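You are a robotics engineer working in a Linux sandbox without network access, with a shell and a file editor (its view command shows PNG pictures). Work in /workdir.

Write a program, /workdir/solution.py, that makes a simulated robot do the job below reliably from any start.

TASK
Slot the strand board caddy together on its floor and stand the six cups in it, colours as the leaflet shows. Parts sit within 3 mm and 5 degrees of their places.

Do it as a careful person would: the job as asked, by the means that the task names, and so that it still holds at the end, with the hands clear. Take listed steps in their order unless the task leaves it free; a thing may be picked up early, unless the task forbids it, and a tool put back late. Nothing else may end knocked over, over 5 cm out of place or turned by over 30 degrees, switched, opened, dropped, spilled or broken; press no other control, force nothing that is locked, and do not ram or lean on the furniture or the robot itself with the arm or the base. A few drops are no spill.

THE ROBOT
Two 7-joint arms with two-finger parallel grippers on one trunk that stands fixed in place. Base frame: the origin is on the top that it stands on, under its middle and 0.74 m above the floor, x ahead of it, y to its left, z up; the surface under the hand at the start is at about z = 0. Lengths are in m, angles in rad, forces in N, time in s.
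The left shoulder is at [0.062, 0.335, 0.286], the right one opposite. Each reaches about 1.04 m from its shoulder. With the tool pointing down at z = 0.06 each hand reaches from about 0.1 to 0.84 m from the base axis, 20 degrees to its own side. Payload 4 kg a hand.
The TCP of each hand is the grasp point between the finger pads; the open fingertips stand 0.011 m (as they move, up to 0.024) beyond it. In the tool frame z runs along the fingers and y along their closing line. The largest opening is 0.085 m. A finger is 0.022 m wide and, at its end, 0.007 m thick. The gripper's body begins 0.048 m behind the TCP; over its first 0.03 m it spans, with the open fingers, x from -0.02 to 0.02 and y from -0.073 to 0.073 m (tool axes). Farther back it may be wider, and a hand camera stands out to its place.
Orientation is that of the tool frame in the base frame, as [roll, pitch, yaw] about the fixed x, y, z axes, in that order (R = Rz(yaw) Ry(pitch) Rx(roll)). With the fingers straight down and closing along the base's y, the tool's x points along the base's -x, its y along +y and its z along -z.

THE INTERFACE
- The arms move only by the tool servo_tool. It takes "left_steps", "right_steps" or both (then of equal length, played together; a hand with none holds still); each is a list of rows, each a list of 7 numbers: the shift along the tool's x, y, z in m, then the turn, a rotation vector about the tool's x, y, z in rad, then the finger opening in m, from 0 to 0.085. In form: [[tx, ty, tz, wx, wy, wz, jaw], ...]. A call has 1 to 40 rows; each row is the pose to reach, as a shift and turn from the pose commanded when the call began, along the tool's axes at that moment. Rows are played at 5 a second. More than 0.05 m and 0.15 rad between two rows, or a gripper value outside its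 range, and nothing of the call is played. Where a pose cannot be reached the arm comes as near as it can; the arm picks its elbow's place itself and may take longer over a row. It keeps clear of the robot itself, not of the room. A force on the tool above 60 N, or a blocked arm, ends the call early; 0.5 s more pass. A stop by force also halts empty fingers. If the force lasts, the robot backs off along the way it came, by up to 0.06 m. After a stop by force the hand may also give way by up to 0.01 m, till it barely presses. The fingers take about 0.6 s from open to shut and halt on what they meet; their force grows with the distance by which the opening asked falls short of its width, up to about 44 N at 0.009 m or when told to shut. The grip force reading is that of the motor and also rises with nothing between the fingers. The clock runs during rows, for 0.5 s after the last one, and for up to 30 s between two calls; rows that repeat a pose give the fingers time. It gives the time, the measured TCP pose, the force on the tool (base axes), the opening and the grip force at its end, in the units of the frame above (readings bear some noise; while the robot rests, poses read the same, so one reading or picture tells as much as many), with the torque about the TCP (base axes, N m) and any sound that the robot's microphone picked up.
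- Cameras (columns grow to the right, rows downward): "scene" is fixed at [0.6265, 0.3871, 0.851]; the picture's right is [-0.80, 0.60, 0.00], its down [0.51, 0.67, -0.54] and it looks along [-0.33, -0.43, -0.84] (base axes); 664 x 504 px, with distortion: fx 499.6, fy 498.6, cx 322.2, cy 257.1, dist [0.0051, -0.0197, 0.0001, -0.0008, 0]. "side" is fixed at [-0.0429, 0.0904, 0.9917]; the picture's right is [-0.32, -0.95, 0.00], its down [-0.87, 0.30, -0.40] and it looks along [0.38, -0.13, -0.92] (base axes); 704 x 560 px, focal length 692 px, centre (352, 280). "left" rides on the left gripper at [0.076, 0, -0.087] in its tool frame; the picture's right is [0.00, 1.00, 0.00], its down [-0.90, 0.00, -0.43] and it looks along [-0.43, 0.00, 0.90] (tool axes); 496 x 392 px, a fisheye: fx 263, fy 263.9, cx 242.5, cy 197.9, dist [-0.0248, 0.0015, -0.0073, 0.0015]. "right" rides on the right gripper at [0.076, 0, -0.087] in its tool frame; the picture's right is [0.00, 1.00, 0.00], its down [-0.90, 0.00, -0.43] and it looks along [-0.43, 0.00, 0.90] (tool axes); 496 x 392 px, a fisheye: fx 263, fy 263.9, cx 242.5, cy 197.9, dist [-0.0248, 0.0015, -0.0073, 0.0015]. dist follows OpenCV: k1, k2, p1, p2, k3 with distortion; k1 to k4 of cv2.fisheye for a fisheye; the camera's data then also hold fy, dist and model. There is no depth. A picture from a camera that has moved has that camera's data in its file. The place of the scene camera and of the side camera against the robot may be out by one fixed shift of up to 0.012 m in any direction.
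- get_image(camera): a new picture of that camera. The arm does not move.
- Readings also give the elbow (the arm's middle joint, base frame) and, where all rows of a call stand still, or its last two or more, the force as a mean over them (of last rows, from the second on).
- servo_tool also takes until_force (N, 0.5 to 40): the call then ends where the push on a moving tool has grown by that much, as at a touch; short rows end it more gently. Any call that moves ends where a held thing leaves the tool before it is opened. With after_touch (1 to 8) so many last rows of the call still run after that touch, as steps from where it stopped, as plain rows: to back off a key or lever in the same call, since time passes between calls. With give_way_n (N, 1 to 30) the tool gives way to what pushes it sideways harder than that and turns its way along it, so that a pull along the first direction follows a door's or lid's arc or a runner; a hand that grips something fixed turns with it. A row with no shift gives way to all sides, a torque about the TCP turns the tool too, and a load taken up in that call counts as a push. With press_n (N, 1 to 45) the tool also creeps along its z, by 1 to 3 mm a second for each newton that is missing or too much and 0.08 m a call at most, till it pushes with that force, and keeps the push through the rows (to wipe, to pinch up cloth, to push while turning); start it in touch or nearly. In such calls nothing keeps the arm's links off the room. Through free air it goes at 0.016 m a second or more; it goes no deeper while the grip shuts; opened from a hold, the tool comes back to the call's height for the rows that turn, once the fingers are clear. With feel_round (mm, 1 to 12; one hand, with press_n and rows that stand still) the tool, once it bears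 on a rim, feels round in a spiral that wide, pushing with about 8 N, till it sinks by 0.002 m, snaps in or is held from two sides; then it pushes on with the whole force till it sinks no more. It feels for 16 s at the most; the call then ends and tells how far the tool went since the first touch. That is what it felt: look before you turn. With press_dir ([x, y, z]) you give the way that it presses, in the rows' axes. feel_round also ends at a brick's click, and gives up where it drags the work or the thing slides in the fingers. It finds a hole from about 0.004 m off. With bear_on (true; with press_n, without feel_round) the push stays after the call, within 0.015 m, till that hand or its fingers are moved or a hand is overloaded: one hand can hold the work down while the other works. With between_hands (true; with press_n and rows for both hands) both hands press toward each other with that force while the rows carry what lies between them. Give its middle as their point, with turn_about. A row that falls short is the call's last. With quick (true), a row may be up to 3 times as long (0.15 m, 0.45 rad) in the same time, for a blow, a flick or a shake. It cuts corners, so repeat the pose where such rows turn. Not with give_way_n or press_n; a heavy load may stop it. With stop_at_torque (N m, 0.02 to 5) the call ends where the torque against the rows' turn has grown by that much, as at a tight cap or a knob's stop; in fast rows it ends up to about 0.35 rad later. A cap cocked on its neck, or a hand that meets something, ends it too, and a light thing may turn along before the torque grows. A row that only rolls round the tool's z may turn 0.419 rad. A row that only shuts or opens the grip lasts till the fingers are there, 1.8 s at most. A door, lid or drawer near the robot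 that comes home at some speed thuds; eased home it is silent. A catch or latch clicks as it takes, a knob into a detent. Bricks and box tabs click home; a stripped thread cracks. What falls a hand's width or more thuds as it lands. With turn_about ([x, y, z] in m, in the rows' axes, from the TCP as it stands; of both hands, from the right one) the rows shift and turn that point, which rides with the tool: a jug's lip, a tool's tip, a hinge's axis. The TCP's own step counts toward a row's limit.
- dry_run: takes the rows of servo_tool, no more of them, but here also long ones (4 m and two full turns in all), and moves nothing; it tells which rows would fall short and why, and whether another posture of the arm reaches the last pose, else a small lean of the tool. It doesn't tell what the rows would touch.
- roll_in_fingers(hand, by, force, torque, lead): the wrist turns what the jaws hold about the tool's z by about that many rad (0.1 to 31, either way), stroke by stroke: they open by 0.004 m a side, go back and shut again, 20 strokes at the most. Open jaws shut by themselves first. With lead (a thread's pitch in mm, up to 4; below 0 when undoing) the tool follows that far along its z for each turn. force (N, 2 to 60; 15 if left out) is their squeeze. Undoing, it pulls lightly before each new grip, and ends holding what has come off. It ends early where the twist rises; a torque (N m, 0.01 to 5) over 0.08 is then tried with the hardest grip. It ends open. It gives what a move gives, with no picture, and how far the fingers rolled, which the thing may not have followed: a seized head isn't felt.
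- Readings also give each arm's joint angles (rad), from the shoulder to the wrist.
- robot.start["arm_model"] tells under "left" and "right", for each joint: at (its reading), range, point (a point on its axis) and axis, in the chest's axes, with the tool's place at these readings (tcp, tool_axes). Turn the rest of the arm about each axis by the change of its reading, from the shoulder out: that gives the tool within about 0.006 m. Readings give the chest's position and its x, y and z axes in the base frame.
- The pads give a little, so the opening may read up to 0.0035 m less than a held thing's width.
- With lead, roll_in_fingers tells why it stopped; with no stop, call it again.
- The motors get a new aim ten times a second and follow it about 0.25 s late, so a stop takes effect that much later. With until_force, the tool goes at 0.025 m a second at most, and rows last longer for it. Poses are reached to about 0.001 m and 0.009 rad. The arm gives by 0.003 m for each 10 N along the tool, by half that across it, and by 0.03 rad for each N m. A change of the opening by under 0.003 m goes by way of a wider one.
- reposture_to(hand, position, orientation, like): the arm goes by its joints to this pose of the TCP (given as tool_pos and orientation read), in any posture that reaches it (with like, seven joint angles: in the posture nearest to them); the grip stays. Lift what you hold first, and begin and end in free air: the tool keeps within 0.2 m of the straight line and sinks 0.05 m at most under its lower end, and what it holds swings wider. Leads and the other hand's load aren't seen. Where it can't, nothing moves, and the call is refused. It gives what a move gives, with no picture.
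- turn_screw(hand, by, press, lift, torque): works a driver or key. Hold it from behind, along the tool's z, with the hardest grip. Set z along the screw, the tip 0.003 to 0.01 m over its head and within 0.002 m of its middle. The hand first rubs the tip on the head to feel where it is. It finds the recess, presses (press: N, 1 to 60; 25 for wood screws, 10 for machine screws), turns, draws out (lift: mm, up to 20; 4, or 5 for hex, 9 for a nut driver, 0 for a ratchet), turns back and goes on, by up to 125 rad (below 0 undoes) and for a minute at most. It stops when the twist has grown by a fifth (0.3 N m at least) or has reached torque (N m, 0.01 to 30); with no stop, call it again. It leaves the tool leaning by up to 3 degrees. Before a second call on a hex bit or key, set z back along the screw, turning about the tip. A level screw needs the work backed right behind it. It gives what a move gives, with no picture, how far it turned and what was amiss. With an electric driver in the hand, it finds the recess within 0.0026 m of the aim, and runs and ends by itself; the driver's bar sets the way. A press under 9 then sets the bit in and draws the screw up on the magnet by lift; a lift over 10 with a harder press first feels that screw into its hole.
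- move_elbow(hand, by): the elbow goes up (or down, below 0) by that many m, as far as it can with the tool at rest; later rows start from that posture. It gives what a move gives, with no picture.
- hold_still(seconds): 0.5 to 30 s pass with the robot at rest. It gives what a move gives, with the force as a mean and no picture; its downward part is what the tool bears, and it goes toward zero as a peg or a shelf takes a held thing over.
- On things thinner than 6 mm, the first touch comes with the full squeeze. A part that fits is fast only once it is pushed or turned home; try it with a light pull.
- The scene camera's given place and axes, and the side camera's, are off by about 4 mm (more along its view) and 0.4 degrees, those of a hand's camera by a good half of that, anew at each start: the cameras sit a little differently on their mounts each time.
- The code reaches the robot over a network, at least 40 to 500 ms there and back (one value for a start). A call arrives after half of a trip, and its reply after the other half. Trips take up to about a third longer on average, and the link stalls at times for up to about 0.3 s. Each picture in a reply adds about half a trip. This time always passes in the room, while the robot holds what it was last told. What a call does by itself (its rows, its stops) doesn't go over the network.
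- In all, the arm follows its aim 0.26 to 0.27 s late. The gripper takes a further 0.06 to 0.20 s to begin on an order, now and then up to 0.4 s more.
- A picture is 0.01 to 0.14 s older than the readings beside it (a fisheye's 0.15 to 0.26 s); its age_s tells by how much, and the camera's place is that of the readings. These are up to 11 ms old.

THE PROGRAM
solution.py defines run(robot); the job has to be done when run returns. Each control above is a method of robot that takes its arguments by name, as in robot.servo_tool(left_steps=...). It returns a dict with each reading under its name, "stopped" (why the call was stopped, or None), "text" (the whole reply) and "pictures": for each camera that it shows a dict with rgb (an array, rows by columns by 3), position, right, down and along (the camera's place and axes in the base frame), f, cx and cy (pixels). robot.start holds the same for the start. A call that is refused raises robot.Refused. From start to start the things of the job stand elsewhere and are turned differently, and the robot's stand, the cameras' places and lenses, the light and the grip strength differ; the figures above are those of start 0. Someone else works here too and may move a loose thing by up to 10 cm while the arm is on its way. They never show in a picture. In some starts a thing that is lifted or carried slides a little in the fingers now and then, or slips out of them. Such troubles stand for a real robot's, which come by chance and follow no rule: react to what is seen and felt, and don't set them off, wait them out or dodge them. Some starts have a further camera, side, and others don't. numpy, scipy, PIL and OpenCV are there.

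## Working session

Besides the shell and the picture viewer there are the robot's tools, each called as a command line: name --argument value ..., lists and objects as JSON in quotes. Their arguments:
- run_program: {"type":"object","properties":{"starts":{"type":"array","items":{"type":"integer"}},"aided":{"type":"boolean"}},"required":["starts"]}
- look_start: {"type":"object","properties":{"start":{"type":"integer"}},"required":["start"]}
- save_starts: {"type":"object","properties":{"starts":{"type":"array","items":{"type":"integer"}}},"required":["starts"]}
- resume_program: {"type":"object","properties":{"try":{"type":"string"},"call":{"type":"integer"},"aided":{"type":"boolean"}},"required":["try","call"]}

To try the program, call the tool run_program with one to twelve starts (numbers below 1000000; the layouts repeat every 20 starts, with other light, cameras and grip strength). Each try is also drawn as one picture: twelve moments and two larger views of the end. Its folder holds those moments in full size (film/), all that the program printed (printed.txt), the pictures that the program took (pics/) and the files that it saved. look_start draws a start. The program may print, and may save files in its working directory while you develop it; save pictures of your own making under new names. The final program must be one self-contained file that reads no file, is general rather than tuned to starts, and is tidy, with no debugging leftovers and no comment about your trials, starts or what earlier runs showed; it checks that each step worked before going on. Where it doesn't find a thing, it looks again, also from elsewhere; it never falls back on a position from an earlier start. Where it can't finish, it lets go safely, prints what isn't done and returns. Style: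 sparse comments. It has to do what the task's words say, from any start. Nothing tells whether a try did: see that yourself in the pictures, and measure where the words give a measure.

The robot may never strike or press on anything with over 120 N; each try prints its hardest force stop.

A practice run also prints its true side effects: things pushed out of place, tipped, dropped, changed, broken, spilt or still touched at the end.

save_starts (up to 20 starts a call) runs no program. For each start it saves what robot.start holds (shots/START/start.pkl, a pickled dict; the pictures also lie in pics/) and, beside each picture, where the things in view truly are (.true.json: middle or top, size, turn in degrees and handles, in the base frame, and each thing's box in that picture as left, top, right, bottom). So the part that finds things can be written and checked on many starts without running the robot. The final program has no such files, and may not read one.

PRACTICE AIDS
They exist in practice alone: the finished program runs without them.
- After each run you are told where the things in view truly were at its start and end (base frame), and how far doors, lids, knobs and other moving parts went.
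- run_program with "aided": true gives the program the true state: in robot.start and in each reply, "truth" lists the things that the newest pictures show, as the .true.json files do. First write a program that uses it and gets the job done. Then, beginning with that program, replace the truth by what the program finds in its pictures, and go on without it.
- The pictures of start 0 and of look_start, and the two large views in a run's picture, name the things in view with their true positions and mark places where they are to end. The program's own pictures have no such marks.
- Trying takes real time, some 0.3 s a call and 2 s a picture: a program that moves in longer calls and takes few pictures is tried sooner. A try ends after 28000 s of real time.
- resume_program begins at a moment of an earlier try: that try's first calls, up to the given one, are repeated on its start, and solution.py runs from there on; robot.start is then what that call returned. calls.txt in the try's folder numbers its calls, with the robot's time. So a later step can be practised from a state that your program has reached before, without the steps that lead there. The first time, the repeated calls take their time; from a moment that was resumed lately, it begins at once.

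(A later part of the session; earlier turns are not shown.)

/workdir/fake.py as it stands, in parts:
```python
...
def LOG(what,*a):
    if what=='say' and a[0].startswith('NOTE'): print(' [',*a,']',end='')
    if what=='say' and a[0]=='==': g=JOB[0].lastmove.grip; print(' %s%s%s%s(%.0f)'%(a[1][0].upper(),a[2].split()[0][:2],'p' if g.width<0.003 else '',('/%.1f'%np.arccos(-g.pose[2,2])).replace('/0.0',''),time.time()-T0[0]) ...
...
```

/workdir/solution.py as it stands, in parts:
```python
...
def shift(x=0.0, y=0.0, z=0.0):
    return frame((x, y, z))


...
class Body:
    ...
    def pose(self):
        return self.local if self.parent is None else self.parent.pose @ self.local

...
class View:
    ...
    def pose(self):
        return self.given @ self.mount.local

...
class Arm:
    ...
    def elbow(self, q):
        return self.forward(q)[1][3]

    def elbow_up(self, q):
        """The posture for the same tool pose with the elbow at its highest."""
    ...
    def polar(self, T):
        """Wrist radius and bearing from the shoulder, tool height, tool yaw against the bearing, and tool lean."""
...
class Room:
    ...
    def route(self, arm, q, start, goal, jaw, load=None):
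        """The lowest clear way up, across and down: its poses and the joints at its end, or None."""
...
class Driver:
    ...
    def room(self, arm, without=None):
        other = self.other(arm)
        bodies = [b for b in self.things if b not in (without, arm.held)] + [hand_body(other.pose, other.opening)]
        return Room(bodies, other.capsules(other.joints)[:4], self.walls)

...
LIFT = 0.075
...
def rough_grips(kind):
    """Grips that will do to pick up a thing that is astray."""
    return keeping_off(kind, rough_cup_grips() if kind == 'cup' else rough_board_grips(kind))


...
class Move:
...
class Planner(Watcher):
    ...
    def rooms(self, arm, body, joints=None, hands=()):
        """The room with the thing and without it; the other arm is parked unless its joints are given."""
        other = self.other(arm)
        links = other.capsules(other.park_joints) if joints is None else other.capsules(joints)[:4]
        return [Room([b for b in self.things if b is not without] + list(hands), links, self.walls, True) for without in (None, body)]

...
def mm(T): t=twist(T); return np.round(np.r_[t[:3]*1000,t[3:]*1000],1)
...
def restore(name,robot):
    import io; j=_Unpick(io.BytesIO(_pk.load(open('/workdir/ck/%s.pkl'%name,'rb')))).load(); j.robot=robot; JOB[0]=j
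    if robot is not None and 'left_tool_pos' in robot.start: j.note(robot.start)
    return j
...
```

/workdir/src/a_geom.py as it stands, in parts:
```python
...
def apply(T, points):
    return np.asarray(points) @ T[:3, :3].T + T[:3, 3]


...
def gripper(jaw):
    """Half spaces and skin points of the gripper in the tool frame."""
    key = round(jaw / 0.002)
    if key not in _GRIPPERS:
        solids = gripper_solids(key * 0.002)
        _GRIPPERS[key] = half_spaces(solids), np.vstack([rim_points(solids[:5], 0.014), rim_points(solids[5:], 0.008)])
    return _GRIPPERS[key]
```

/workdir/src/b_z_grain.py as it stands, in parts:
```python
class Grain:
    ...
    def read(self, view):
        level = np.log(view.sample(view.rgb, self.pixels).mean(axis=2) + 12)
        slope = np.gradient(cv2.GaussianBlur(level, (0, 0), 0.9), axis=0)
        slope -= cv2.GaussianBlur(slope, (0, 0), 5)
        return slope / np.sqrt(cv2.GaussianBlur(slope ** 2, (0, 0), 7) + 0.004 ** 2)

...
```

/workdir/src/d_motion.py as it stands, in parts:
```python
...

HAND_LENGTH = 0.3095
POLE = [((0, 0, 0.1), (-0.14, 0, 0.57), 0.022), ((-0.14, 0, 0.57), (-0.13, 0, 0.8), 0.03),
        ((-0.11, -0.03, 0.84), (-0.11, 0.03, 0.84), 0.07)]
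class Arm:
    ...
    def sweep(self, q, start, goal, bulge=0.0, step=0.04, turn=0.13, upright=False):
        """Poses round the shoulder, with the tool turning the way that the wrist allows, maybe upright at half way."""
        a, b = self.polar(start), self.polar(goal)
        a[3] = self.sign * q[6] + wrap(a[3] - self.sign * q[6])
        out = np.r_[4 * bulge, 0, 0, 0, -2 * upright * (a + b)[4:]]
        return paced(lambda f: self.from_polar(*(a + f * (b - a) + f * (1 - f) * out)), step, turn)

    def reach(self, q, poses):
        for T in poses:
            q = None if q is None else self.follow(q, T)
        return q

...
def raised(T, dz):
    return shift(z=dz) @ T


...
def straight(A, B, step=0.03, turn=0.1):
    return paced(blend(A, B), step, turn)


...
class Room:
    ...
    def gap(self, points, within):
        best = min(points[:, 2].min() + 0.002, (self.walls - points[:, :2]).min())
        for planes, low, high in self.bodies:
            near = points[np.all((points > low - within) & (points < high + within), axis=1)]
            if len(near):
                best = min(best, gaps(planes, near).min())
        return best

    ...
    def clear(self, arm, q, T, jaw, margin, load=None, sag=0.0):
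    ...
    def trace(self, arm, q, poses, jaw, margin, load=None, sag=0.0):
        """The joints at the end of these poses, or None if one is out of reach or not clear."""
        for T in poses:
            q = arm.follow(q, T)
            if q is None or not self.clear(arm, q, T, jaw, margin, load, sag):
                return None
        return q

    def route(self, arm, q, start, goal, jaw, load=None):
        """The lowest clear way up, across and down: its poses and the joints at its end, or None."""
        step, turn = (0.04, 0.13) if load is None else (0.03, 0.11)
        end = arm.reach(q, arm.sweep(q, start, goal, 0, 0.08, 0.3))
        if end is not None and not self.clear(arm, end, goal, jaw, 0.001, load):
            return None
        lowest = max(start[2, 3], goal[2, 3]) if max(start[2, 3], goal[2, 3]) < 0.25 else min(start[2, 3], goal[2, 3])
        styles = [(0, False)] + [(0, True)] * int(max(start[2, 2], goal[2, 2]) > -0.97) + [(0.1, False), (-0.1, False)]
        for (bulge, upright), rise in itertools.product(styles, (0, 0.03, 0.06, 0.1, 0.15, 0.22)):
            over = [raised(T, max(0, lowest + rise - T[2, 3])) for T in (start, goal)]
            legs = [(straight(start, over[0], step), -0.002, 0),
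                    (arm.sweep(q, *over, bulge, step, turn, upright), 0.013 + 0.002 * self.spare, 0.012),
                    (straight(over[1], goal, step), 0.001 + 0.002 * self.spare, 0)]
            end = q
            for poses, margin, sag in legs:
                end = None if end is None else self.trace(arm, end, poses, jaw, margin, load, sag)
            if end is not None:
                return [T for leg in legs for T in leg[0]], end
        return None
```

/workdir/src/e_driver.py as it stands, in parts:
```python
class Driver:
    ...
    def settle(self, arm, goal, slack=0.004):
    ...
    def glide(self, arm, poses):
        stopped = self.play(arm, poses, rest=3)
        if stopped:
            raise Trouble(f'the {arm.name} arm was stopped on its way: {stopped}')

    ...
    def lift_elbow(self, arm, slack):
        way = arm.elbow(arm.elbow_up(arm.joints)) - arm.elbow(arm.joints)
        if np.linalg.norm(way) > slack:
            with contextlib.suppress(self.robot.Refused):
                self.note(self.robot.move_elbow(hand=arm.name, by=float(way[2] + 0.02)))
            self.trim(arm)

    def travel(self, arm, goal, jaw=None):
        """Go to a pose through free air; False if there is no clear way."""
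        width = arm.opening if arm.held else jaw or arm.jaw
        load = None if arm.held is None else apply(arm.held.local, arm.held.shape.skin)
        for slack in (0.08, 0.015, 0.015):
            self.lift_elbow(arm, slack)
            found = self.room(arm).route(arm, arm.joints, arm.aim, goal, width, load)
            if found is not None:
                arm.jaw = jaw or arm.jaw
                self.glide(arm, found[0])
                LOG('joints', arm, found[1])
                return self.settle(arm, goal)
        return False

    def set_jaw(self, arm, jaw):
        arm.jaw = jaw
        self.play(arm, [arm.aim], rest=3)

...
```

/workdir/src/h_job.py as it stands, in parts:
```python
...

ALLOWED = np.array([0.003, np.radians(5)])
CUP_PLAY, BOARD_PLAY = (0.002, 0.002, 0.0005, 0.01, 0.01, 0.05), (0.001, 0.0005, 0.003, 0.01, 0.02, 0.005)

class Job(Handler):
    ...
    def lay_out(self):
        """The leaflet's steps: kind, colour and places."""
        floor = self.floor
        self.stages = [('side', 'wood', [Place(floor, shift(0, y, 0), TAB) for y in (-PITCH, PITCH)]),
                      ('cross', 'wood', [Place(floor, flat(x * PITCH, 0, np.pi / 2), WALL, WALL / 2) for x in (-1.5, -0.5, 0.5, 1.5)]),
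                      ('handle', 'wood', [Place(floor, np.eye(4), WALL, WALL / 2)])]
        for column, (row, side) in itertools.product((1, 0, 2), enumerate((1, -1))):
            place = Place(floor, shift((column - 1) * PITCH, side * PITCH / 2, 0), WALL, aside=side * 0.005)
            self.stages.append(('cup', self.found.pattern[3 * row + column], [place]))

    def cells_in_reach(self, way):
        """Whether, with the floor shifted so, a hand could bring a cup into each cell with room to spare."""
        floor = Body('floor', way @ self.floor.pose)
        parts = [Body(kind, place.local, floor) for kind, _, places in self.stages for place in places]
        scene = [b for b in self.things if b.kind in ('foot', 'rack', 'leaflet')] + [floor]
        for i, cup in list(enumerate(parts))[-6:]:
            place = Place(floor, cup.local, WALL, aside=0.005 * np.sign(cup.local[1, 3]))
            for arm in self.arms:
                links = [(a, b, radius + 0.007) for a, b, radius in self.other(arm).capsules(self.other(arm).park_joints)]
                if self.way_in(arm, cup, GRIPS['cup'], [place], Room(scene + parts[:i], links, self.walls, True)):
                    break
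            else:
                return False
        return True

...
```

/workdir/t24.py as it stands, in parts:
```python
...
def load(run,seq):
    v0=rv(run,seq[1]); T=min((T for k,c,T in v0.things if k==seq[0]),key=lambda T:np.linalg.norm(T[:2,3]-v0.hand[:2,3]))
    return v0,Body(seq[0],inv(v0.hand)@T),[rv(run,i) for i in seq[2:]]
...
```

```bash
cd /workdir; for s in 0 3 12; do echo "#### $s"; grep -E "NOTE|TROUBLE|STOP|==|seat|dropped|found" runs/018_start$s/log.txt | cut -c1-190 | awk 'NR<=70'; done | cut -c1-170 | grep -v "seat.*board" | head -130
```

```text
#### 0
111 == left side board [   0.     0.    33.3 3141.6    0.     0. ] to [ 204.1 -161.5   12.     0.     0.  2967.6] w 0.009
160 == left side board [   0.     0.    33.3 3141.6    0.     0. ] to [ 228.5  -38.    12.     0.     0.  -166.2] w 0.009
205 == left cross board [   0.     0.    44.3 3141.6    0.     0. ] to [  310.9  -118.7    12.     -0.     -0.  -1741.4] w 0.009
228 NOTE dropped cross board 12 13 [ 311.1 -119.7  130. ] now [ 311.6 -119.8  129.8] 
229 NOTE recover the cross board slipped out of the left hand
258 NOTE found cross board 1.39 [313. -97.  64.] [0.03 0.17 0.99] spot [335. -62.  30.]
258 == left cross board [  -0.    -0.    44.3    0.  3141.6    0. ] to [ 311.1 -118.4   12.     0.     0.  1400.8] w 0.009
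311 == left cross board [   0.     0.    44.3 3141.6    0.     0. ] to [  248.5  -107.5    12.     -0.     -0.  -1742.6] w 0.009
359 == left cross board [   0.     0.    44.3 3141.6    0.     0. ] to [  186.5   -96.9    12.     -0.     -0.  -1742.7] w 0.009
404 == left handle board [   0.     0.   108.3 3141.6    0.     0. ] to [  303.8   167.2     6.      0.      0.  -1522.4] w 0.009
444 == left cross board [   0.     0.    44.3 3141.6    0.     0. ] to [  124.7   -86.     12.     -0.     -0.  -1742.9] w 0.009
497 == left handle board [   0.     0.   108.3 3141.6    0.     0. ] to [ 218.1 -102.3   12.     0.     0.  2970. ] w 0.009
578 == right yellow cup [   0.     0.    60.8 3141.6    0.     0. ] to [ 224.6  -71.6   12.     0.     0.  1397.8] w 0.0506
619 STOP stopped in row 10 (right hand): the held thing left the tool; the commanded pose is now the measured one op 0.1 [ 515.1 -341.4  247.9]
619 NOTE recover the yellow cup slipped out of the right hand
644 NOTE found yellow cup 1.96 [ 525. -375.   31.] [-0.01  0.    1.  ] spot [ 522. -374.   30.]
644 == right yellow cup [  -0.     0.    60.8 2221.4 2221.4    0. ] to [ 224.6  -71.6   12.     0.     0.  -173. ] w 0.0506
701    seat yellow cup [ 1.  -0.3  0.1] at [225.1 -71.8  43.1] off 1.0 turn 0.1 ag 0.62 like 0.99 0.92
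701 == right yellow cup [   24.7    -0.     65.2 -2201.9 -2201.9    42.7] to [ 213.6 -133.6   12.     0.     0.  -168.5] w 0.0028
724 STOP stopped in row 10 (right hand): the held thing left the tool; the commanded pose is now the measured one op 0.0 [ 324.4 -356.9  251.7]
724 NOTE recover the yellow cup slipped out of the right hand
746 NOTE found yellow cup 1.84 [ 373. -440.   26.] [ 0.7  -0.71  0.01] spot [ 321. -395.   30.]
746 == right yellow cup [    0.     12.1    43.1  1760.  -1760.    729. ] to [ 210.   180.     0.     0.     0.  2973.1] w 0.0492
809 STOP stopped in row 40 (right hand): the held thing left the tool; the commanded pose is now the measured one op 0.0 [207.4 168.1  73.8]
809 NOTE recover the yellow cup slipped out of the right hand
839 NOTE found yellow cup 1.80 [190.  86.  26.] [-0.18 -0.98  0.02] spot [208. 167.  30.]
839 == left yellow cup [    0.     14.8    39.6  1583.5 -1583.5   914.2] to [   90.    120.      0.     -0.     -0.  -1740.3] w 0.0492
905 == right yellow cup [  -0.     0.    60.8 2221.4 2221.4    0. ] to [ 214.2 -134.2   12.     0.     0.  -169.5] w 0.0506
965    seat yellow cup [-0.4 -1.7  0.3] at [ 213.1 -135.2   43.3] off 1.8 turn 0.0 ag 0.97 like 0.96 0.30
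965 == right blue cup [   24.7    -0.     65.2  2201.9 -2201.9   -42.7] to [ 162.   -60.8   12.     0.     0.  1402.4] w 0.0028
1009    seat blue cup [ 0.9 -0.8  0.3] at [162.9 -61.4  43.3] off 1.2 turn 0.3 ag 1.00 like 0.99 0.81
1009 == left red cup [   -0.    -24.7    65.2 -3102.8     0.      0. ] to [ 151.6 -122.7   12.     0.     0.  -166.3] w 0.0028
1064    seat red cup [ 0.5 -1.7  0. ] at [ 152.5 -124.2   43. ] off 1.8 turn 0.4 ag 0.83 like 0.96 0.82
1064 == left red cup [ -24.7    0.    65.2 2201.9 2201.9   42.7] to [  287.1   -82.3    12.     -0.     -0.  -1745.7] w 0.0028
1102 NOTE dropped red cup 1 1 [294.3 -61.5 280. ] now [293.9 -61.1 280.1] 
1104 NOTE recover the red cup slipped out of the left hand
1127 NOTE found red cup 1.89 [383. -77.  32.] [0.   0.01 1.  ] spot [294. -61.  30.]
1127 == left red cup [  -0.   -24.7   65.2    0.  3141.    60.9] to [ 286.7  -81.6   12.     0.     0.  2970.7] w 0.0028
1178    seat red cup [-0.4 -0.4  0.4] at [286.1 -82.4  43.4] off 0.6 turn 0.1 ag 0.94 like 0.95 0.82
1178 == right blue cup [   24.7    -0.     65.2 -2201.9 -2201.9    42.7] to [ 275.6 -144.    12.     0.     0.  -173.8] w 0.0028
1228    seat blue cup [ 0.2 -0.2  0.1] at [ 275.9 -143.9   43.1] off 0.3 turn 0.1 ag 0.74 like 0.95 0.53
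1246    seat yellow cup [ 0.7 -0.4  0.7] at [225.1 -72.1  43.7] off 1.1 turn 1.2 ag 0.87 like 0.98 0.96
1246    seat yellow cup [ 0.1 -0.6  0.6] at [ 213.9 -134.4   43.6] off 0.9 turn 0.8 ag 1.00 like 0.97 0.93
1246    seat blue cup [ 1.1 -0.4  0.6] at [163.3 -61.5  43.6] off 1.3 turn 0.8 ag 0.97 like 0.96 1.00
1246    seat red cup [ 1.2 -0.9  0.8] at [ 152.9 -124.1   43.8] off 1.7 turn 0.7 ag 0.98 like 0.90 0.96
1246    seat red cup [-0.6 -0.4  0.7] at [285.8 -82.7  43.7] off 1.0 turn 1.0 ag 0.84 like 0.90 0.98
1246    seat blue cup [-0.5  0.6  0.7] at [ 275.4 -143.8   43.7] off 1.0 turn 0.3 ag 0.97 like 0.95 1.00
#### 3
116 == left side board [   0.     0.    33.3 3141.6    0.     0. ] to [ 433.  -163.2   12.     0.     0.  -288.4] w 0.009
170 == right side board [  -0.    -0.    33.3    0.  3141.6    0. ] to [ 397.1 -284.2   12.     0.     0.  2855.3] w 0.009
233 == right cross board [  -0.    -0.    44.3    0.  3141.6    0. ] to [  323.   -196.6    12.     -0.     -0.  -1857.6] w 0.009
262 NOTE dropped cross board 19 23 [ 322.9 -197.   194.3] now [ 323.7 -197.3  131.5] 
263 NOTE recover the cross board slipped out of the right hand
290 NOTE found cross board 1.32 [ 322. -202.   55.] [ 0. -0.  1.] spot [ 323. -197.   30.]
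290 == right cross board [   0.     0.    44.3 3141.6    0.     0. ] to [ 323.9 -196.3   12.     0.     0.  1282. ] w 0.009
351 == right cross board [  -0.    -0.    44.3    0.  3141.6    0. ] to [  383.9  -214.5    12.     -0.     -0.  -1845. ] w 0.009
405 == right cross board [  -0.    -0.    44.3    0.  3141.6    0. ] to [  444.3  -232.     12.     -0.     -0.  -1844.2] w 0.009
459 == right handle board [  -0.    -0.   108.3    0.  3141.6    0. ] to [  147.    127.2     6.     -0.     -0.  -1839.2] w 0.009
515 == right cross board [  -0.    -0.    44.3    0.  3141.6    0. ] to [  504.9  -249.4    12.     -0.     -0.  -1844.5] w 0.009
577 == right handle board [  -0.    -0.   108.3    0.  3141.6    0. ] to [ 413.9 -224.3   12.     0.     0.  2867.8] w 0.009
655 == right yellow cup [   0.     0.    60.8 3141.6    0.     0. ] to [ 422.6 -193.2   12.     0.     0.  1296.9] w 0.0506
693 NOTE dropped yellow cup 1 1 [ 425.1 -187.1  265.2] now [ 425.5 -186.9  265.4] 
695 NOTE recover the yellow cup slipped out of the right hand
723 NOTE found yellow cup 1.92 [460. -12.  31.] [ 0.01  0.02 -1.  ] spot [ 425. -187.   30.]
760 NOTE found yellow cup 1.82 [461. -12.  31.] [ 0.  0. -1.] spot [460. -12.  30.]
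760 == left yellow cup [   0.    24.4   16.9  815.5 -815.5 1412.5] to [ 420.2    8.4   25.3 1326.2 1005.5 1005.5] w 0.0492
843 == right yellow cup [    0.     16.6    26.6  1014.2  1014.2 -1321.7] to [  479.8    -8.4    25.3  1067.3 -1407.6 -1407.6] w 0.0492
929 == right yellow cup [   0.    12.1   43.1 1760.  1760.  -729. ] to [  420.    -60.      0.     -0.     -0.  -1844.1] w 0.0492
962 NOTE recover there is no way to the yellow cup
964 == right yellow cup [   0.    12.1   43.1 1760.  1760.  -729. ] to [  420.    -60.      0.     -0.     -0.  -1844.1] w 0.0492
996 NOTE recover there is no way to the yellow cup
999 == right yellow cup [   0.    12.1   43.1 1760.  1760.  -729. ] to [  420.    -60.      0.     -0.     -0.  -1844.1] w 0.0492
1031 NOTE recover there is no way to the yellow cup
1033 == right yellow cup [   0.    12.1   43.1 1760.  1760.  -729. ] to [  420.    -60.      0.     -0.     -0.  -1844.1] w 0.0492
1066 NOTE recover there is no way to the yellow cup
1068 == right yellow cup [   0.    12.1   43.1 1760.  1760.  -729. ] to [  420.    -60.      0.     -0.     -0.  -1844.1] w 0.0492
1101 NOTE recover there is no way to the yellow cup
1103 == right yellow cup [ -24.5   11.2   66.6 1816.  1790.5 -623.3] to [ 423.3 -193.4   12.     0.     0.  -273.3] w 0.0028
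1107 NOTE recover there is no way to the yellow cup
1110 == right yellow cup [ -24.8   11.2   73.6 1816.  1790.5 -623.3] to [ 423.3 -193.4   12.     0.     0.  -273.3] w 0.0028
1115 NOTE recover there is no way to the yellow cup
1118 TROUBLE there is no way to the yellow cup None
#### 12
112 == left side board [   0.     0.    33.3 3141.6    0.     0. ] to [ 159.1  -85.9   12.     0.     0.  3106.5] w 0.009
170 NOTE slid [-38.1   0.8  -1.6  -1.   -0.    0. ] [-0.3  1.4  0. ]
182 == left side board [   2.1    0.    34.8 3130.3   -0.  -266.7] to [ 195.1 -213.2   12.     0.     0.   -30.3] w 0.009
229 == left cross board [   0.     0.    44.3 3141.6    0.     0. ] to [  291.1  -153.5    12.     -0.     -0.  -1599.2] w 0.009
276 == left cross board [   0.     0.    44.3 3141.6    0.     0. ] to [  228.1  -151.6    12.     -0.     -0.  -1598. ] w 0.009
324 == left cross board [   2.1    0.    45.8 3130.3   -0.  -266.7] to [  165.5  -149.5    12.     -0.     -0.  -1600.7] w 0.009
372 == left handle board [   0.     0.   108.3 3141.6    0.     0. ] to [  148.3    85.2     6.      0.      0.  -1307.3] w 0.009
396 NOTE dropped handle board 8 12 [148.1  85.6 189.3] now [147.6  85.3 161. ] 
398 NOTE recover the handle board slipped out of the left hand
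426 NOTE found handle board 1.63 [162.  83.  82.] [-0. -0.  1.] spot [148.  86.  30.]
426 == left handle board [  -0.    -0.   108.3    0.  3141.6    0. ] to [ 148.2   85.3    6.     0.     0.  1834.5] w 0.009
497 == left cross board [   0.     0.    44.3 3141.6    0.     0. ] to [  103.1  -147.2    12.     -0.     -0.  -1601. ] w 0.009
550 == left handle board [  -0.    -0.   108.3    0.  3141.6    0. ] to [ 197.2 -150.2   12.     0.     0.  3112. ] w 0.009
626 == right yellow cup [   0.     0.    60.8 3141.6    0.     0. ] to [ 197.7 -118.9   12.     0.     0.  1541.5] w 0.0506
696    seat yellow cup [0.9 0.6 0.1] at [ 199.  -117.7   43.1] off 1.0 turn 0.5 ag 0.63 like 0.99 0.90
696 == left yellow cup [   24.7     3.5    66.9  2102.8 -2094.7   169.9] to [ 450.   180.     0.     0.     0.  1538.7] w 0.0028
761 == left yellow cup [    0.     -0.     60.8  2221.4 -2221.4    -0. ] to [ 196.1 -181.3   12.     0.     0.   -32.1] w 0.0506
802    seat yellow cup [-0.4 -1.8  0.5] at [ 195.6 -183.7   43.5] off 1.9 turn 1.0 ag 0.91 like 0.99 0.89
802 == left blue cup [  -24.7     3.5    66.9  2129.1 -2137.4   255.4] to [ 134.8 -117.1   12.     0.     0.   -29.2] w 0.0028
840 NOTE dropped blue cup 1 1 [ 110.  -108.7  282.6] now [ 109.9 -108.7  282.4] 
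842 NOTE recover the blue cup slipped out of the left hand
877 NOTE found blue cup 0.11 [-11.  -1. 109.] [-0.32 -0.09  0.94] spot [ 110. -109.   30.]
924 NOTE found blue cup 0.11 [-15.   3. 105.] [0.52 0.83 0.17] spot [ 110. -109.   30.]
978 NOTE found blue cup 0.37 [ -71. -386.  116.] [-0.28  0.8  -0.54] spot [ 110. -109.   30.]
1014 NOTE found blue cup 0.00 [  90. -189.  164.] [0.32 0.56 0.77] spot [110.  91.  30.]
1087 NOTE found blue cup 0.00 [  90. -189.  164.] [0.32 0.56 0.77] spot [ 110. -309.   30.]
1118 NOTE found blue cup 0.80 [ 8. -2. 95.] [ 0.99 -0.09  0.06] spot [ 260. -109.   30.]
1177 NOTE found blue cup 0.03 [-81.  50.  36.] [-0.83 -0.24  0.5 ] spot [ -40. -109.   30.]
1210 NOTE found blue cup 0.00 [-170. -389.   40.] [0.56 0.77 0.32] spot [ 110. -109.   30.]
1210 TROUBLE the blue cup has fallen and is not to be seen None
```

```bash
cd /workdir; awk '$1>=920 || /^ /' runs/018_start3/log.txt | tail -42 | cut -c1-230; ls runs/018_start3 | grep -v -E "^(fit|view)" ; tail -12 runs/018_start3/calls.txt | cut -c1-260
```

```text
 cross board [-0.1 -0.1  0.1  1.3 -0.4 -0.1] sd [ 0.93  0.34  1.16  7.66 19.19  2.53] ag 1.00 32
 cross board [ 0.  -0.   0.3  0.4 -1.3  0.3] sd [ 0.93  0.34  1.15  7.65 19.04  2.39] ag 1.00 32
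 handle board [ 0.   0.1  0.3 -2.9  6.3  1.4] sd [ 0.48  0.46  0.66  3.92 15.98  1.69] ag 1.00 58
 side board [-0.  -0.3  0.2  4.9 -4.5 -3.5] sd [0.2  0.31 0.21 7.02 3.22 1.68] ag 0.98 181
 side board [-0.1  0.1 -0.1 -6.2 -0.  -0.2] sd [0.19 0.27 0.16 6.3  2.15 1.12] ag 0.93 346
 cross board [-0.1  0.2 -0.2 -4.3 -3.6  1.4] sd [0.25 0.32 0.28 7.37 4.9  2.73] ag 0.94 183
 cross board [-0.  -0.3 -0.3  4.5  5.3  0.5] sd [0.25 0.31 0.25 6.96 4.66 1.61] ag 0.88 158
 cross board [-0.  -0.3 -0.4  5.5  4.5  2. ] sd [0.24 0.32 0.26 7.15 4.5  1.7 ] ag 0.84 136
 cross board [ 0.4 -0.1 -1.2 -0.8 -7.2 -2.8] sd [0.28 0.32 0.32 7.33 5.46 2.71] ag 0.91 151
 handle board [ 0.3  0.5  0.  -2.6  3.6  1.8] sd [0.16 0.17 0.11 1.53 2.41 1.15] ag 0.87 393
   keep#85 fallen
   keep#86 fallen
   keep#87 fallen
   keep#88 fallen
   keep#89 fallen
   keep#90 fallen
   keep#95 fallen
   keep#96 fallen
   keep#97 fallen
   keep#98 fallen
   keep#99 fallen
   keep#100 fallen
924    cup h 1.9 [-0.7  0.8  1.5]
929 == right yellow cup [   0.    12.1   43.1 1760.  1760.  -729. ] to [  420.    -60.      0.     -0.     -0.  -1844.1] w 0.0492
962 NOTE recover there is no way to the yellow cup
964 == right yellow cup [   0.    12.1   43.1 1760.  1760.  -729. ] to [  420.    -60.      0.     -0.     -0.  -1844.1] w 0.0492
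996 NOTE recover there is no way to the yellow cup
999 == right yellow cup [   0.    12.1   43.1 1760.  1760.  -729. ] to [  420.    -60.      0.     -0.     -0.  -1844.1] w 0.0492
1031 NOTE recover there is no way to the yellow cup
1033 == right yellow cup [   0.    12.1   43.1 1760.  1760.  -729. ] to [  420.    -60.      0.     -0.     -0.  -1844.1] w 0.0492
1066 NOTE recover there is no way to the yellow cup
1068 == right yellow cup [   0.    12.1   43.1 1760.  1760.  -729. ] to [  420.    -60.      0.     -0.     -0.  -1844.1] w 0.0492
1101 NOTE recover there is no way to the yellow cup
1103 == right yellow cup [ -24.5   11.2   66.6 1816.  1790.5 -623.3] to [ 423.3 -193.4   12.     0.     0.  -273.3] w 0.0028
1107 NOTE recover there is no way to the yellow cup
1110 == right yellow cup [ -24.8   11.2   73.6 1816.  1790.5 -623.3] to [ 423.3 -193.4   12.     0.     0.  -273.3] w 0.0028
1115 NOTE recover there is no way to the yellow cup
1118 TROUBLE there is no way to the yellow cup None
CHECKPOINT t3 t 1117.6
   keep#110 end
   keep#111 end
   keep#112 end
calls.txt
film
film.png
log.txt
pics
printed.txt
solution.py
survey.pkl
302 1103.0 s servo_tool
303 1106.0 s move_elbow
304 1107.2 s move_elbow
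305 1109.6 s servo_tool
306 1114.0 s move_elbow
307 1115.1 s move_elbow
308 1117.6 s servo_tool
309 1117.9 s get_image
310 1118.4 s get_image
311 1118.9 s get_image
312 1120.5 s servo_tool
313 1121.9 s servo_tool
```

```bash
cd /workdir; python3 - <<'E'
import json,glob
seen={}
for s in range(20):
  for f in glob.glob('shots/%d/pics/*.true.json'%s):
    for t in json.load(open(f))['things']:
        n=t['name']
        if not any(k in n for k in ('board','parts cup','caddy','holder')):
            seen.setdefault((s,n,tuple(t['centre'])),t)
for (s,n,c),t in sorted(seen.items()): print(s,n,[round(x*1000) for x in c],[round(x*1000) for x in t['size']])
E
```

```text
0 spacer sleeve [330, -465, 11] [18, 18, 22]
0 spacer sleeve [385, -465, 11] [18, 18, 22]
3 spacer sleeve [330, -615, 11] [18, 18, 22]
3 spacer sleeve [385, -615, 11] [18, 18, 22]
6 spacer sleeve [285, -565, 11] [18, 18, 22]
12 spacer sleeve [285, -565, 11] [18, 18, 22]
14 spacer sleeve [330, -115, 11] [18, 18, 22]
14 spacer sleeve [385, -115, 11] [18, 18, 22]
18 spacer sleeve [385, -615, 11] [18, 18, 22]
19 spacer sleeve [335, -565, 11] [18, 18, 22]
```

```bash
cd /workdir; cat t36.py; cat > t43.py <<'E'
import sys
from solution import *
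import solution as S
j=restore('t3',None)
for a in j.arms: print(a.name,mm(a.pose),a.joints.round(2),a.elbow(a.joints).round(2),a.elbow_up(a.joints).round(2),a.elbow(a.elbow_up(a.joints)).round(2),a.limits.round(2).tolist() if a.name=='left' else '')
arm=j.active
b=[b for b in j.things if b.astray][0]
print(mm(b.pose))
g=[g for g in rough_grips('cup') if np.abs(mm(g.pose)-[0,12.1,43.1,1760,1760,-729]).max()<1][0]
m=Move(arm,b,g,None,0) if 0 else None
goal=b.pose@g.pose@shift(z=-LIFT)
print(mm(goal),arm.polar(goal).round(2),arm.polar(arm.aim).round(2))
for q in (arm.joints,arm.elbow_up(arm.joints)):
    r=j.room(arm).route(arm,q,arm.aim,goal,g.jaw); print(r and r[1].round(2))
    r=j.rooms(arm,b)[0].route(arm,q,arm.aim,goal,g.jaw); print(r and r[1].round(2))
E
OMP_NUM_THREADS=1 python3 t43.py
```

```text
exec(open('fake.py').read().split('class Fit:')[0])
def LOG(*a): pass
job=restore(sys.argv[1],None); 
body=[b for b in job.things if b.astray][0]
body.local=max((body.pose @ flat(0, 0, turn) for turn in body.turns), key=lambda T: T[2, 1])
P=[Place(job.floor,shift(-PITCH,PITCH/2,0),WALL,aside=0.005)]
for i in range(3):
    t=time.time(); ms=job.plan_retrieval(body,P)
    print(' + '.join('%s w%.0f lean %.2f/%.2f -> %s'%(m.arm.name,m.grip.width*1000,np.arccos(-m.poses()[1][2,2]),np.arccos(-m.poses()[3][2,2]),m.place.parent or mm(m.place.pose(m.turn))) for m in ms),time.time()-t)
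    m=ms[-1]; body.local=m.place.pose(m.turn)
    if body.local[2,2]>0.9: break
left [ 547.2  257.9  820.3 2479.5 -181.3 1781.7] [ 0.45 -0.08  0.25  0.9   0.08  1.07 -0.04] [0.03 0.35 0.71] [-0.1  -0.07 -0.19  0.89 -0.05  1.07  0.03] [0.03 0.33 0.71] [[-3.05, 3.05], [-2.2, 2.2], [-3.05, 3.05], [0.03, 2.53], [-3.05, 3.05], [-2.04, 2.04], [-3.05, 3.05]]
right [  454.1    -0.4   312.9 -3053.    419.3   396.1] [ 0.74  0.64  0.34  0.99 -0.37  1.73 -0.74] [ 0.25 -0.17  0.62] [ 0.6   0.63  0.06  0.99 -0.23  1.7  -0.84] [ 0.27 -0.19  0.63] 
[  479.8    -8.4    25.3  1067.3 -1407.6 -1407.6]
[ 387.3   17.6   90.4 2783.7 -382.8 1153.1] [ 0.42  1.29  0.09 -1.56  0.    0.79] [ 0.56  0.58  0.31 -0.85 -0.   -0.26]
[ 1.86  0.93  0.88  1.97  0.29  0.44 -1.78]
None
[ 1.73  0.84  0.66  1.96  0.67  0.52 -2.13]
[ 1.73  0.84  0.66  1.96  0.67  0.52 -2.13]
```

```bash
cd /workdir; cat >> t43.py <<'E'
for k in range(1,8):
    T=raised(arm.aim,-0.03*k); q0=arm.reach(arm.joints,straight(arm.aim,T))
    o=[]
    for q in (q0,arm.elbow_up(q0)):
        r=j.room(arm).route(arm,q,T,goal,g.jaw); o.append(r and r[1].round(2))
        r=j.rooms(arm,b)[0].route(arm,q,T,goal,g.jaw); o.append(r and 1)
    print(k,q0.round(2),o)
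E
OMP_NUM_THREADS=1 python3 t43.py | tail -7; sed -n 270,302p runs/018_start3/calls.txt | tr '\n' ';'
```

```text
1 [ 0.74  0.65  0.34  1.07 -0.37  1.65 -0.71] [None, None, array([ 1.75,  0.85,  0.68,  1.96,  0.63,  0.51, -2.09]), 1]
2 [ 0.75  0.66  0.33  1.15 -0.37  1.57 -0.69] [None, None, array([ 1.76,  0.86,  0.71,  1.96,  0.59,  0.5 , -2.05]), 1]
3 [ 0.75  0.68  0.33  1.21 -0.38  1.49 -0.67] [None, None, array([ 1.66,  0.81,  0.55,  1.96,  0.79,  0.57, -2.24]), 1]
4 [ 0.75  0.71  0.32  1.26 -0.39  1.41 -0.65] [None, None, array([ 1.71,  0.83,  0.63,  1.96,  0.7 ,  0.53, -2.16]), 1]
5 [ 0.75  0.74  0.32  1.31 -0.4   1.34 -0.63] [None, None, array([ 1.76,  0.86,  0.71,  1.96,  0.59,  0.5 , -2.06]), 1]
6 [ 0.75  0.77  0.31  1.34 -0.41  1.27 -0.61] [None, None, array([ 1.8 ,  0.89,  0.78,  1.96,  0.47,  0.47, -1.95]), 1]
7 [ 0.74  0.81  0.3   1.37 -0.43  1.21 -0.58] [None, None, array([ 1.84,  0.91,  0.85,  1.97,  0.35,  0.45, -1.84]), 1]
270 881.4 s servo_tool;271 885.4 s servo_tool;272 891.6 s servo_tool;273 893.8 s servo_tool;274 894.1 s get_image;275 896.5 s servo_tool;276 896.9 s get_image;277 899.3 s servo_tool;278 899.6 s get_image;279 901.8 s servo_tool;280 906.6 s servo_tool;281 908.6 s servo_tool;282 912.1 s servo_tool;283 918.5 s servo_tool;284 921.3 s servo_tool;285 924.1 s servo_tool;286 926.0 s servo_tool;287 929.0 s servo_tool;288 960.4 s move_elbow;289 961.5 s move_elbow;290 964.0 s servo_tool;291 995.1 s move_elbow;292 996.2 s move_elbow;293 998.7 s servo_tool;294 1029.8 s move_elbow;295 1031.0 s move_elbow;296 1033.4 s servo_tool;297 1064.5 s move_elbow;298 1065.8 s move_elbow;299 1068.3 s servo_tool;300 1099.5 s move_elbow;301 1100.6 s move_elbow;302 1103.0 s servo_tool;
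```

```bash
cd /workdir; grep -n -A22 "^746 ==" runs/018_start0/log.txt | cut -c1-200; grep -B8 "^619 STOP" runs/018_start0/log.txt | cut -c1-200;  grep -B8 "^724 STOP" runs/018_start0/log.txt | cut -c1-200; grep -E "centre" runs/018_start*/log.txt | cut -c10-100 | head -60
```

```text
233:746 == right yellow cup [    0.     12.1    43.1  1760.  -1760.    729. ] to [ 210.   180.     0.     0.     0.  2973.1] w 0.0492
234-788 look#115 yellow cup [-0.3 -0.9 -1.2 -2.9 10.4 -9.3] sd [0.23 0.27 0.48 3.61 4.38 4.17] ag 0.85 322
235-795 down err [ 0.  -0.5 -0.6 -1.1  2.2 -1.8] aim [-0. -0.  0.] F [ 0.1 -0.2 -0.2] M [ 0.02  0.01 -0.  ] op 64.0 
236-796 shut err [ 0.  -0.7 -0.8  0.6 -4.8 -1.1] aim [-0. -0.  0.] F [-0.1  0.2 -0.8] M [-0.    0.04  0.  ] op 50.9 
237-800 lifted err [-0.9 -0.   1.   0.6 -4.8 -1.1] aim [-0. -0.  0.] F [-0.   0.5  0.3] M [-0.02 -0.    0.  ] op 50.5 
238-809 STOP stopped in row 40 (right hand): the held thing left the tool; the commanded pose is now the measured one op 0.0 [207.4 168.1  73.8]
239-809 NOTE recover the yellow cup slipped out of the right hand
240-   keep#116 fallen
241-   keep#117 fallen
242-   keep#118 fallen
243-   keep#119 fallen
244-   keep#120 fallen
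245-   keep#121 fallen
246-839 look#122 floor [ 0.7 -0.5  0.   0.   0.  -1. ] sd [0.06 0.08 0.   0.   0.   0.95] ag 0.88 220
247-839 look#123 rack [-0.7  0.4  0.   0.   0.   3.6] sd [0.13 0.2  0.   0.   0.   1.62] ag 0.95 262
248-839    guess ag 0.67 590 cover 17155 sunk 0.0 [190.1  84.2  25.6] [ 0.17  0.98 -0.11]
249-839    guess ag 0.52 449 cover 16012 sunk -4.1 [190.9  87.2  27. ] [-0.02 -0.2   0.98]
250-839    guess ag 0.45 381 cover 15888 sunk -5.2 [191.7  84.8  27. ] [ 0.06  0.2  -0.98]
251-839    guess ag 0.28 246 cover 12784 sunk -1.0 [195.1  84.4  34.8] [ 0.95 -0.2  -0.25]
252-839    guess ag 0.24 199 cover 13460 sunk -0.8 [194.7  85.   31.8] [-0.96  0.18  0.2 ]
253-839    guess ag 0.89 776 cover 17147 sunk 0.0 [190.4  86.4  26. ] [-0.18 -0.98  0.02]
254-839 NOTE found yellow cup 1.80 [190.  86.  26.] [-0.18 -0.98  0.02] spot [208. 167.  30.]
255-839 == left yellow cup [    0.     14.8    39.6  1583.5 -1583.5   914.2] to [   90.    120.      0.     -0.     -0.  -1740.3] w 0.0492
578    seat cross board [-0.7  0.2 -0.4] at [125.4 -86.1  33.6] off 0.8 turn 0.3 ag 0.98 like 0.99 0.94
578    seat handle board [-0.7 -0.2  0. ] at [ 218.5 -102.8   72. ] off 0.7 turn 0.3 ag 0.82 like 1.00 0.98
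578 == right yellow cup [   0.     0.    60.8 3141.6    0.     0. ] to [ 224.6  -71.6   12.     0.     0.  1397.8] w 0.0506
605 look#84 yellow cup [  0.2  -0.5   0.    0.    0.  -14.2] sd [0.17 0.13 0.   0.   0.   8.9 ] ag 0.99 89
608 look#85 yellow cup [-0.   0.2  0.   0.   0.  -2.2] sd [0.09 0.08 0.   0.   0.   7.09] ag 0.83 109
611 down err [-0.7  0.5 -0.7 -0.6  2.  -3.8] aim [ 0.  0. -0.] F [-0.  -0.5 -0. ] M [ 0.02 -0.03  0.  ] op 66.6 
613 shut err [-0.7  0.6 -0.8  0.6  2.   3.2] aim [ 0.  0. -0.] F [ 0.1  0.4 -0.6] M [0.02 0.04 0.01] op 51.0 
616 lifted err [ 1.1  0.3 -0.9  0.6  2.   3.2] aim [0. 0. 0.] F [0.7 0.2 0. ] M [ 0.   -0.   -0.04] op 51.0 
619 STOP stopped in row 10 (right hand): the held thing left the tool; the commanded pose is now the measured one op 0.1 [ 515.1 -341.4  247.9]
 yellow cup [ 1.  -0.1  0.1 -0.3 -0.8 -2. ] sd [0.53 0.54 0.41 9.46 8.74 7.12] ag 0.62 51
701    seat yellow cup [ 1.  -0.3  0.1] at [225.1 -71.8  43.1] off 1.0 turn 0.1 ag 0.62 like 0.99 0.92
701 == right yellow cup [   24.7    -0.     65.2 -2201.9 -2201.9    42.7] to [ 213.6 -133.6   12.     0.     0.  -168.5] w 0.0028
711 look#102 yellow cup [ 0.9  0.   0.   0.   0.  13.6] sd [0.12 0.15 0.   0.   0.   7.61] ag 0.92 98
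714 look#103 yellow cup [  0.2  -0.4   0.    0.    0.  -10.5] sd [ 0.16  0.25  0.    0.    0.   10.94] ag 0.73 73
717 down err [ 1.   0.3 -0.3  1.8 -2.  -0.7] aim [0. 0. 0.] F [ 0.5 -0.1 -0.3] M [-0.01  0.02  0.02] op 14.3 
718 shut err [ 1.   0.3 -0.2  1.8 -2.  -0.7] aim [0. 0. 0.] F [-0.3  0.3  0.4] M [-0.02  0.    0.01] op 2.8 
722 lifted err [ 2.  -0.9  0.1  1.8 -2.  -0.7] aim [0. 0. 0.] F [ 0.  -0.1  0. ] M [ 0.   -0.01  0.  ] op 2.8 
724 STOP stopped in row 10 (right hand): the held thing left the tool; the commanded pose is now the measured one op 0.0 [ 324.4 -356.9  251.7]
start0/log.txt:692    centre [-1.  -0.7  0.  -2.1 -3.1 -0.2] [ 0.7 -0.6 -0.3]
start0/log.txt:694    centre [ 1.2  0.1  0.  -0.6 -2.2  0.1] [-0.1  0.2  0.5]
start0/log.txt:695    centre [ 0.5 -0.1 -0.   3.6 10.8  1.1] [-0.1 -0.2  0.3]
start0/log.txt:958    centre [-0.5 -0.7  0.   1.   6.9 -2.9] [-0.2 -0.8 -0.1]
start0/log.txt:960    centre [ 0.5 -0.2 -0.  -0.3 -3.7  6.7] [ 0.9  0.2 -0.2]
start0/log.txt:1002    centre [-1.2  0.7  0.  -0.6  0.2  0.1] [ 0.5 -0.4 -0.9]
start0/log.txt:1003    centre [ 1.3 -0.6 -0.1  4.2  0.1  1.4] [-0.9 -0.9  1.4]
start0/log.txt:1004    centre [ 0.  -0.2  0.2 -7.8  3.1  1.6] [-0.7  0.2 -0.6]
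start0/log.txt:1057    centre [ 0.8  1.  -0.1 -0.9 -1.4  1.8] [-0.3  0.5  0. ]
start0/log.txt:1058    centre [ 0.6 -0.8  0.1  1.8  0.2  1. ] [ 0.   0.1 -0.4]
start0/log.txt:1060    centre [ 0.4 -0.1  0.   1.8 -1.8  1.1] [ 0.8 -1.3  0.8]
start0/log.txt:1172    centre [ 0.4  1.7  0.1 -1.5  1.   3.2] [-0.1 -0.3  0.4]
start0/log.txt:1174    centre [ 0.3  0.1 -0.   1.7  0.7  3.1] [ 0.5  1.2 -0.1]
start0/log.txt:1219    centre [-1.6 -0.2  0.  -0.  -1.9 -1.3] [-0.4 -0.1 -0.1]
start0/log.txt:1221    centre [ 1.1 -0.3  0.   0.8 -0.2 -0.8] [ 0.6 -0.5  0.7]
start0/log.txt:1222    centre [ 0.3  0.6 -0.   0.8 -0.2 -0.8] [0.1 0.6 0.1]
start12/log.txt:685    centre [ 1.2 -0.2 -0.  -3.3  0.1 -1.8] [ 0.7 -0.1 -0.4]
start12/log.txt:688    centre [-1.  -0.1  0.  -3.6 -2.  -1.3] [-0.9 -0.5  0. ]
start12/log.txt:690    centre [-0.5  0.   0.   5.6 -2.  -0.2] [-0.3  0.5  0.1]
start12/log.txt:795    centre [-1.1 -0.1 -0.  -1.2  4.8 -0.3] [ 0.1 -0.7 -0.6]
start12/log.txt:798    centre [ 0.2  0.1  0.  -3.6 -4.  -0.6] [ 0.4 -0.4 -0.9]
start2/log.txt:672    centre [ 0.4 -2.   0.  -1.8  6.7 -5.2] [-0.3  0.1 -1.4]
start2/log.txt:674    centre [ 1.2  0.3  0.  -3.6 -2.   5.7] [-0.9 -0.4 -0.4]
start2/log.txt:675    centre [ 0.2  0.1  0.   5.6 -2.  -3.3] [ 0.2 -0.1  0.1]
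start2/log.txt:714    centre [-0.9 -0.6 -0.1  4.7  0.8 -2.4] [-0.2  0.6  0.4]
start2/log.txt:717    centre [ 0.7  0.6  0.2 -4.8 -7.9 -1.5] [-0.4  0.  -1. ]
start2/log.txt:718    centre [ 0.9 -0.5  0.1 -4.8  1.1 -1.1] [ 0.2  0.2 -0.8]
start2/log.txt:838    centre [-0.9 -0.4  0.6  0.4  3.8 -1.6] [-0.3  0.5 -0.2]
start2/log.txt:840    centre [ 0.3 -0.  -0.2  0.7 -6.4  0.5] [ 0.2 -0.2 -0.3]
start2/log.txt:892    centre [ 0.1  0.6 -0.1  3.5  2.7 -4.7] [ 0.  -0.1 -0.7]
start2/log.txt:943    centre [ 0.4  0.1 -0.1  0.6 -3.7  0.6] [-0.2 -0.1 -1.3]
start2/log.txt:1215    centre [-0.7  0.6  0.1 -2.7  1.4 -0. ] [ 0.8  0.1 -0.1]
start2/log.txt:1218    centre [ 0.  -0.6  0.  -1.8  1.8  1.4] [-0.2  0.4  0.1]
start2/log.txt:1253    centre [-0.5 -0.1  0.8  0.4 -1.8 -3.8] [-0.2  1.4  0.4]
start2/log.txt:1255    centre [ 0.6 -0.2  0.  -0.2 -0.7 -3.8] [ 0.5 -0.5 -0.2]
```

```bash
cd /workdir; cp -r src bak/src_019pre; python3 - <<'E'
import re
p='src/d_motion.py'; s=open(p).read()
old=s[s.index("    def route(self, arm, q, start"):]
new='''    def ridge(self, poses, points, margin):
        """The poses, each raised no more than it takes for these points of the tool to pass over things."""
        def need(T):
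            hull = np.vstack([apply(T, points), apply(T, points) - (0, 0, SAG)])
            return next((rise for rise in np.arange(0, 0.2, 0.02) if self.gap(hull + (0, 0, rise), 0.02) > margin), 0.2)
        rows = np.arange(len(poses))
        ramps = np.array([need(T) for T in poses]) - 0.017 * np.maximum(0, np.abs(rows[:, None] - rows) - 1)
        return [raised(T, rise) for T, rise in zip(poses, ndimage.uniform_filter1d(ramps.max(axis=1), 3, mode='nearest'))]

    def crossings(self, arm, q, start, goal, jaw, load, margin):
        """Ways across to try; a load is carried as low as it can be."""
        pace = (0.04, 0.13) if load is None else (0.03, 0.11)
        lowest = max(start[2, 3], goal[2, 3]) if max(start[2, 3], goal[2, 3]) < 0.25 else min(start[2, 3], goal[2, 3])
        styles = [(0, False)] + [(0, True)] * int(max(start[2, 2], goal[2, 2]) > -0.97) + [(0.1, False), (-0.1, False)]
        for bulge, upright in styles:
            if load is not None:
                yield self.ridge([start] + arm.sweep(q, start, goal, bulge, *pace, upright), np.vstack([gripper(jaw)[1], load]), margin)
            for rise in (0, 0.03, 0.06, 0.1, 0.15, 0.22):
                over = [raised(T, max(0, lowest + rise - T[2, 3])) for T in (start, goal)]
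                yield over[:1] + arm.sweep(q, *over, bulge, *pace, upright)

    def route(self, arm, q, start, goal, jaw, load=None):
        """The lowest clear way up, across and down: its poses and the joints at its end, or None."""
        step, spare = 0.04 if load is None else 0.03, 0.002 * self.spare
        end = arm.reach(q, arm.sweep(q, start, goal, 0, 0.08, 0.3))
        if end is not None and not self.clear(arm, end, goal, jaw, 0.001, load):
            return None
        for across in self.crossings(arm, q, start, goal, jaw, load, 0.013 + spare):
            legs = [(straight(start, across[0], step), -0.002, 0), (across[1:], 0.013 + spare, SAG),
                    (straight(across[-1], goal, step), 0.001 + spare, 0)]
            end = q
            for poses, margin, sag in legs:
                end = None if end is None else self.trace(arm, end, poses, jaw, margin, load, sag)
            if end is not None:
                return [T for leg in legs for T in leg[0]], end
        return None
'''
s=s.replace(old,new).replace("HAND_LENGTH = 0.3095\n","HAND_LENGTH, SAG = 0.3095, 0.012\n")
open(p,'w').write(s)
p='src/e_driver.py'; s=open(p).read()
old=s[s.index("        for slack in (0.08, 0.015, 0.015):"):s.index("    def set_jaw")]
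new='''        room = self.room(arm)
        for attempt in range(5):
            self.lift_elbow(arm, 0.015 if attempt else 0.08)
            if found := room.route(arm, arm.joints, arm.aim, goal, width, load):
                arm.jaw = jaw or arm.jaw
                self.glide(arm, found[0])
                LOG('joints', arm, found[1])
                return self.settle(arm, goal)
            if attempt in (1, 2, 3):  # The elbow drifts on a long way: go half of it and lift the elbow anew.
                if not (ideal := room.route(arm, arm.elbow_up(arm.joints), arm.aim, goal, width, load)):
                    break
                half = ideal[0][:len(ideal[0]) // 2]
                if room.trace(arm, arm.joints, half, width, -0.002, load) is not None:
                    LOG('say', 'NOTE half way')
                    arm.jaw = jaw or arm.jaw
                    self.glide(arm, half)
        return False

'''
s=s.replace(old,new); open(p,'w').write(s)
p='src/h_job.py'; s=open(p).read()
s=s.replace("aside=side * 0.005)","aside=side * ASIDE)").replace("aside=0.005 * np.sign(cup.local[1, 3])","aside=ASIDE * np.sign(cup.local[1, 3])")
s=s.replace("ALLOWED = np.array([0.003, np.radians(5)])\n","ALLOWED, ASIDE = np.array([0.003, np.radians(5)]), 0.015\n")
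open(p,'w').write(s)
E
head -20 src/a_geom.py; cat fake.py | head -70; cat t10.py
```

```text
"""Slot the strand board caddy together and stand the six cups in it."""
import contextlib
import itertools

import cv2
import numpy as np
from scipy.spatial import ConvexHull
from scipy.spatial.transform import Rotation

# The kit, in metres.
PITCH, THICK, WALL = 0.063, 0.009, 0.044
FLOOR_TOP, RACK_TOP, RACK_FOOT, RACK_PITCH = 0.012, 0.022, 0.006, 0.036
TAB, CUP_HALF, CUP_TOP, CUP_TAPER = 0.011, 0.0253, 0.062, 0.905
RACK_ORDER = ('side', 'cross', 'cross', 'side', 'cross', 'cross', 'handle')
COLOURS = ('red', 'yellow', 'blue')


class Trouble(Exception):
    """A step did not work out."""

# kinematic stand-in: checks the planning on all layouts
import sys,time,glob,os,types
exec(''.join(open(f).read() for f in sorted(glob.glob('/workdir/src/*.py')))+open('dev_tail.py').read())
def LOG(what,*a):
    if what=='say' and a[0].startswith('NOTE'): print(' [',*a,']',end='')
    if what=='say' and a[0]=='==': g=JOB[0].lastmove.grip; print(' %s%s%s%s(%.0f)'%(a[1][0].upper(),a[2].split()[0][:2],'p' if g.width<0.003 else '',('/%.1f'%np.arccos(-g.pose[2,2])).replace('/0.0',''),time.time()-T0[0]),end='',flush=True); T0[0]=time.time()
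T0=[0]
class Fake:
    class Refused(Exception): pass
    def __init__(s,start):
        s.start=start; s.state=dict(start); s.arms={n:Arm(n,start) for n in('left','right')}; s.rows=0
    def servo_tool(s,until_force=None,press_n=None,press_dir=None,**k):
        (key,rows),=k.items(); a=s.arms[key[:-6]]; base=a.aim; assert len(rows)<=40
        last=np.eye(4); s.rows+=len(rows)+3
        for r in rows:
            D=frame(r[:3],r[3:6]); d=apart(last,D); assert d[0]<0.05 and d[1]<0.15,d; last=D
            a.aim=base@D; q=a.follow(a.joints,a.aim)
            if q is None: print('     unreachable',mm(a.aim)[:3])
            else: a.joints=q
        return s.report(a,rows[-1][6] or JOB[0].lastmove.grip.width)
    def move_elbow(s,hand,by):
        a=s.arms[hand]; a.joints=a.elbow_up(a.joints); print('^',end=''); return s.report(a,s.state[hand+'_opening'])
    def report(s,a,jaw):
        n=a.name; s.state.update({n+'_tool_pos':a.aim[:3,3],n+'_orientation':Rotation.from_matrix(a.aim[:3,:3]).as_euler('xyz'),n+'_joint angles':a.joints,n+'_opening':jaw,'stopped':None})
        return dict(s.state)
_p=Job.carry_out
def carry_out(s,moves):
    s.lastmove=moves[0]; return _p(s,moves)
Job.carry_out=carry_out
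Job.measure=lambda *a:None
Job.locate=lambda *a:True
Job.latest=None
Job.glance=lambda *a,**k:None
Job.mark_held=lambda *a,**k:None
Job.look=lambda *a,**k:True
Job.view=lambda *a:None
class Fit:
    def __init__(s,*a,**k): pass
    def agreement(s,*a,**k): return 1,100
_F=Findings
def make(s):
    r=Fake(_pk.load(open(f'shots/{s}/start.pkl','rb')))
    job=Job(r); JOB[0]=job
    p='ck/found%d.pkl'%s
    if not os.path.exists(p):
        f=_F([job.as_view(n,pic) for n,pic in r.start['pictures'].items()]); _pk.dump((f.table,f.corner,f.elbow_room),open(p,'wb'))
    f=_F.__new__(_F); f.table,f.corner,f.elbow_room=_pk.load(open(p,'rb'))
    j=types.SimpleNamespace(things=[]); from_truth(j,s)
    f.floor,f.rack,f.boards,f.cups,f.missing=j.floor,j.rack,j.boards,j.cups,[]; f.leaflets=[b for b in j.things if b.kind=='leaflet']
    f.pattern=('blue','yellow','red','red','yellow','blue')
    globals()['Findings']=lambda v:f
    return job
exec(open('fake.py').read())
for s in map(int,sys.argv[1:]):
    print('\nstart',s,end=':'); T0[0]=time.time()
    job=make(s)
    try: job.assemble(); job.stand_back(); print(job.undone(),end=''); print(' rows',job.robot.rows,end='')
    except Trouble as e: print('  TROUBLE',e,job.active.name,job.walls.round(2))
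```

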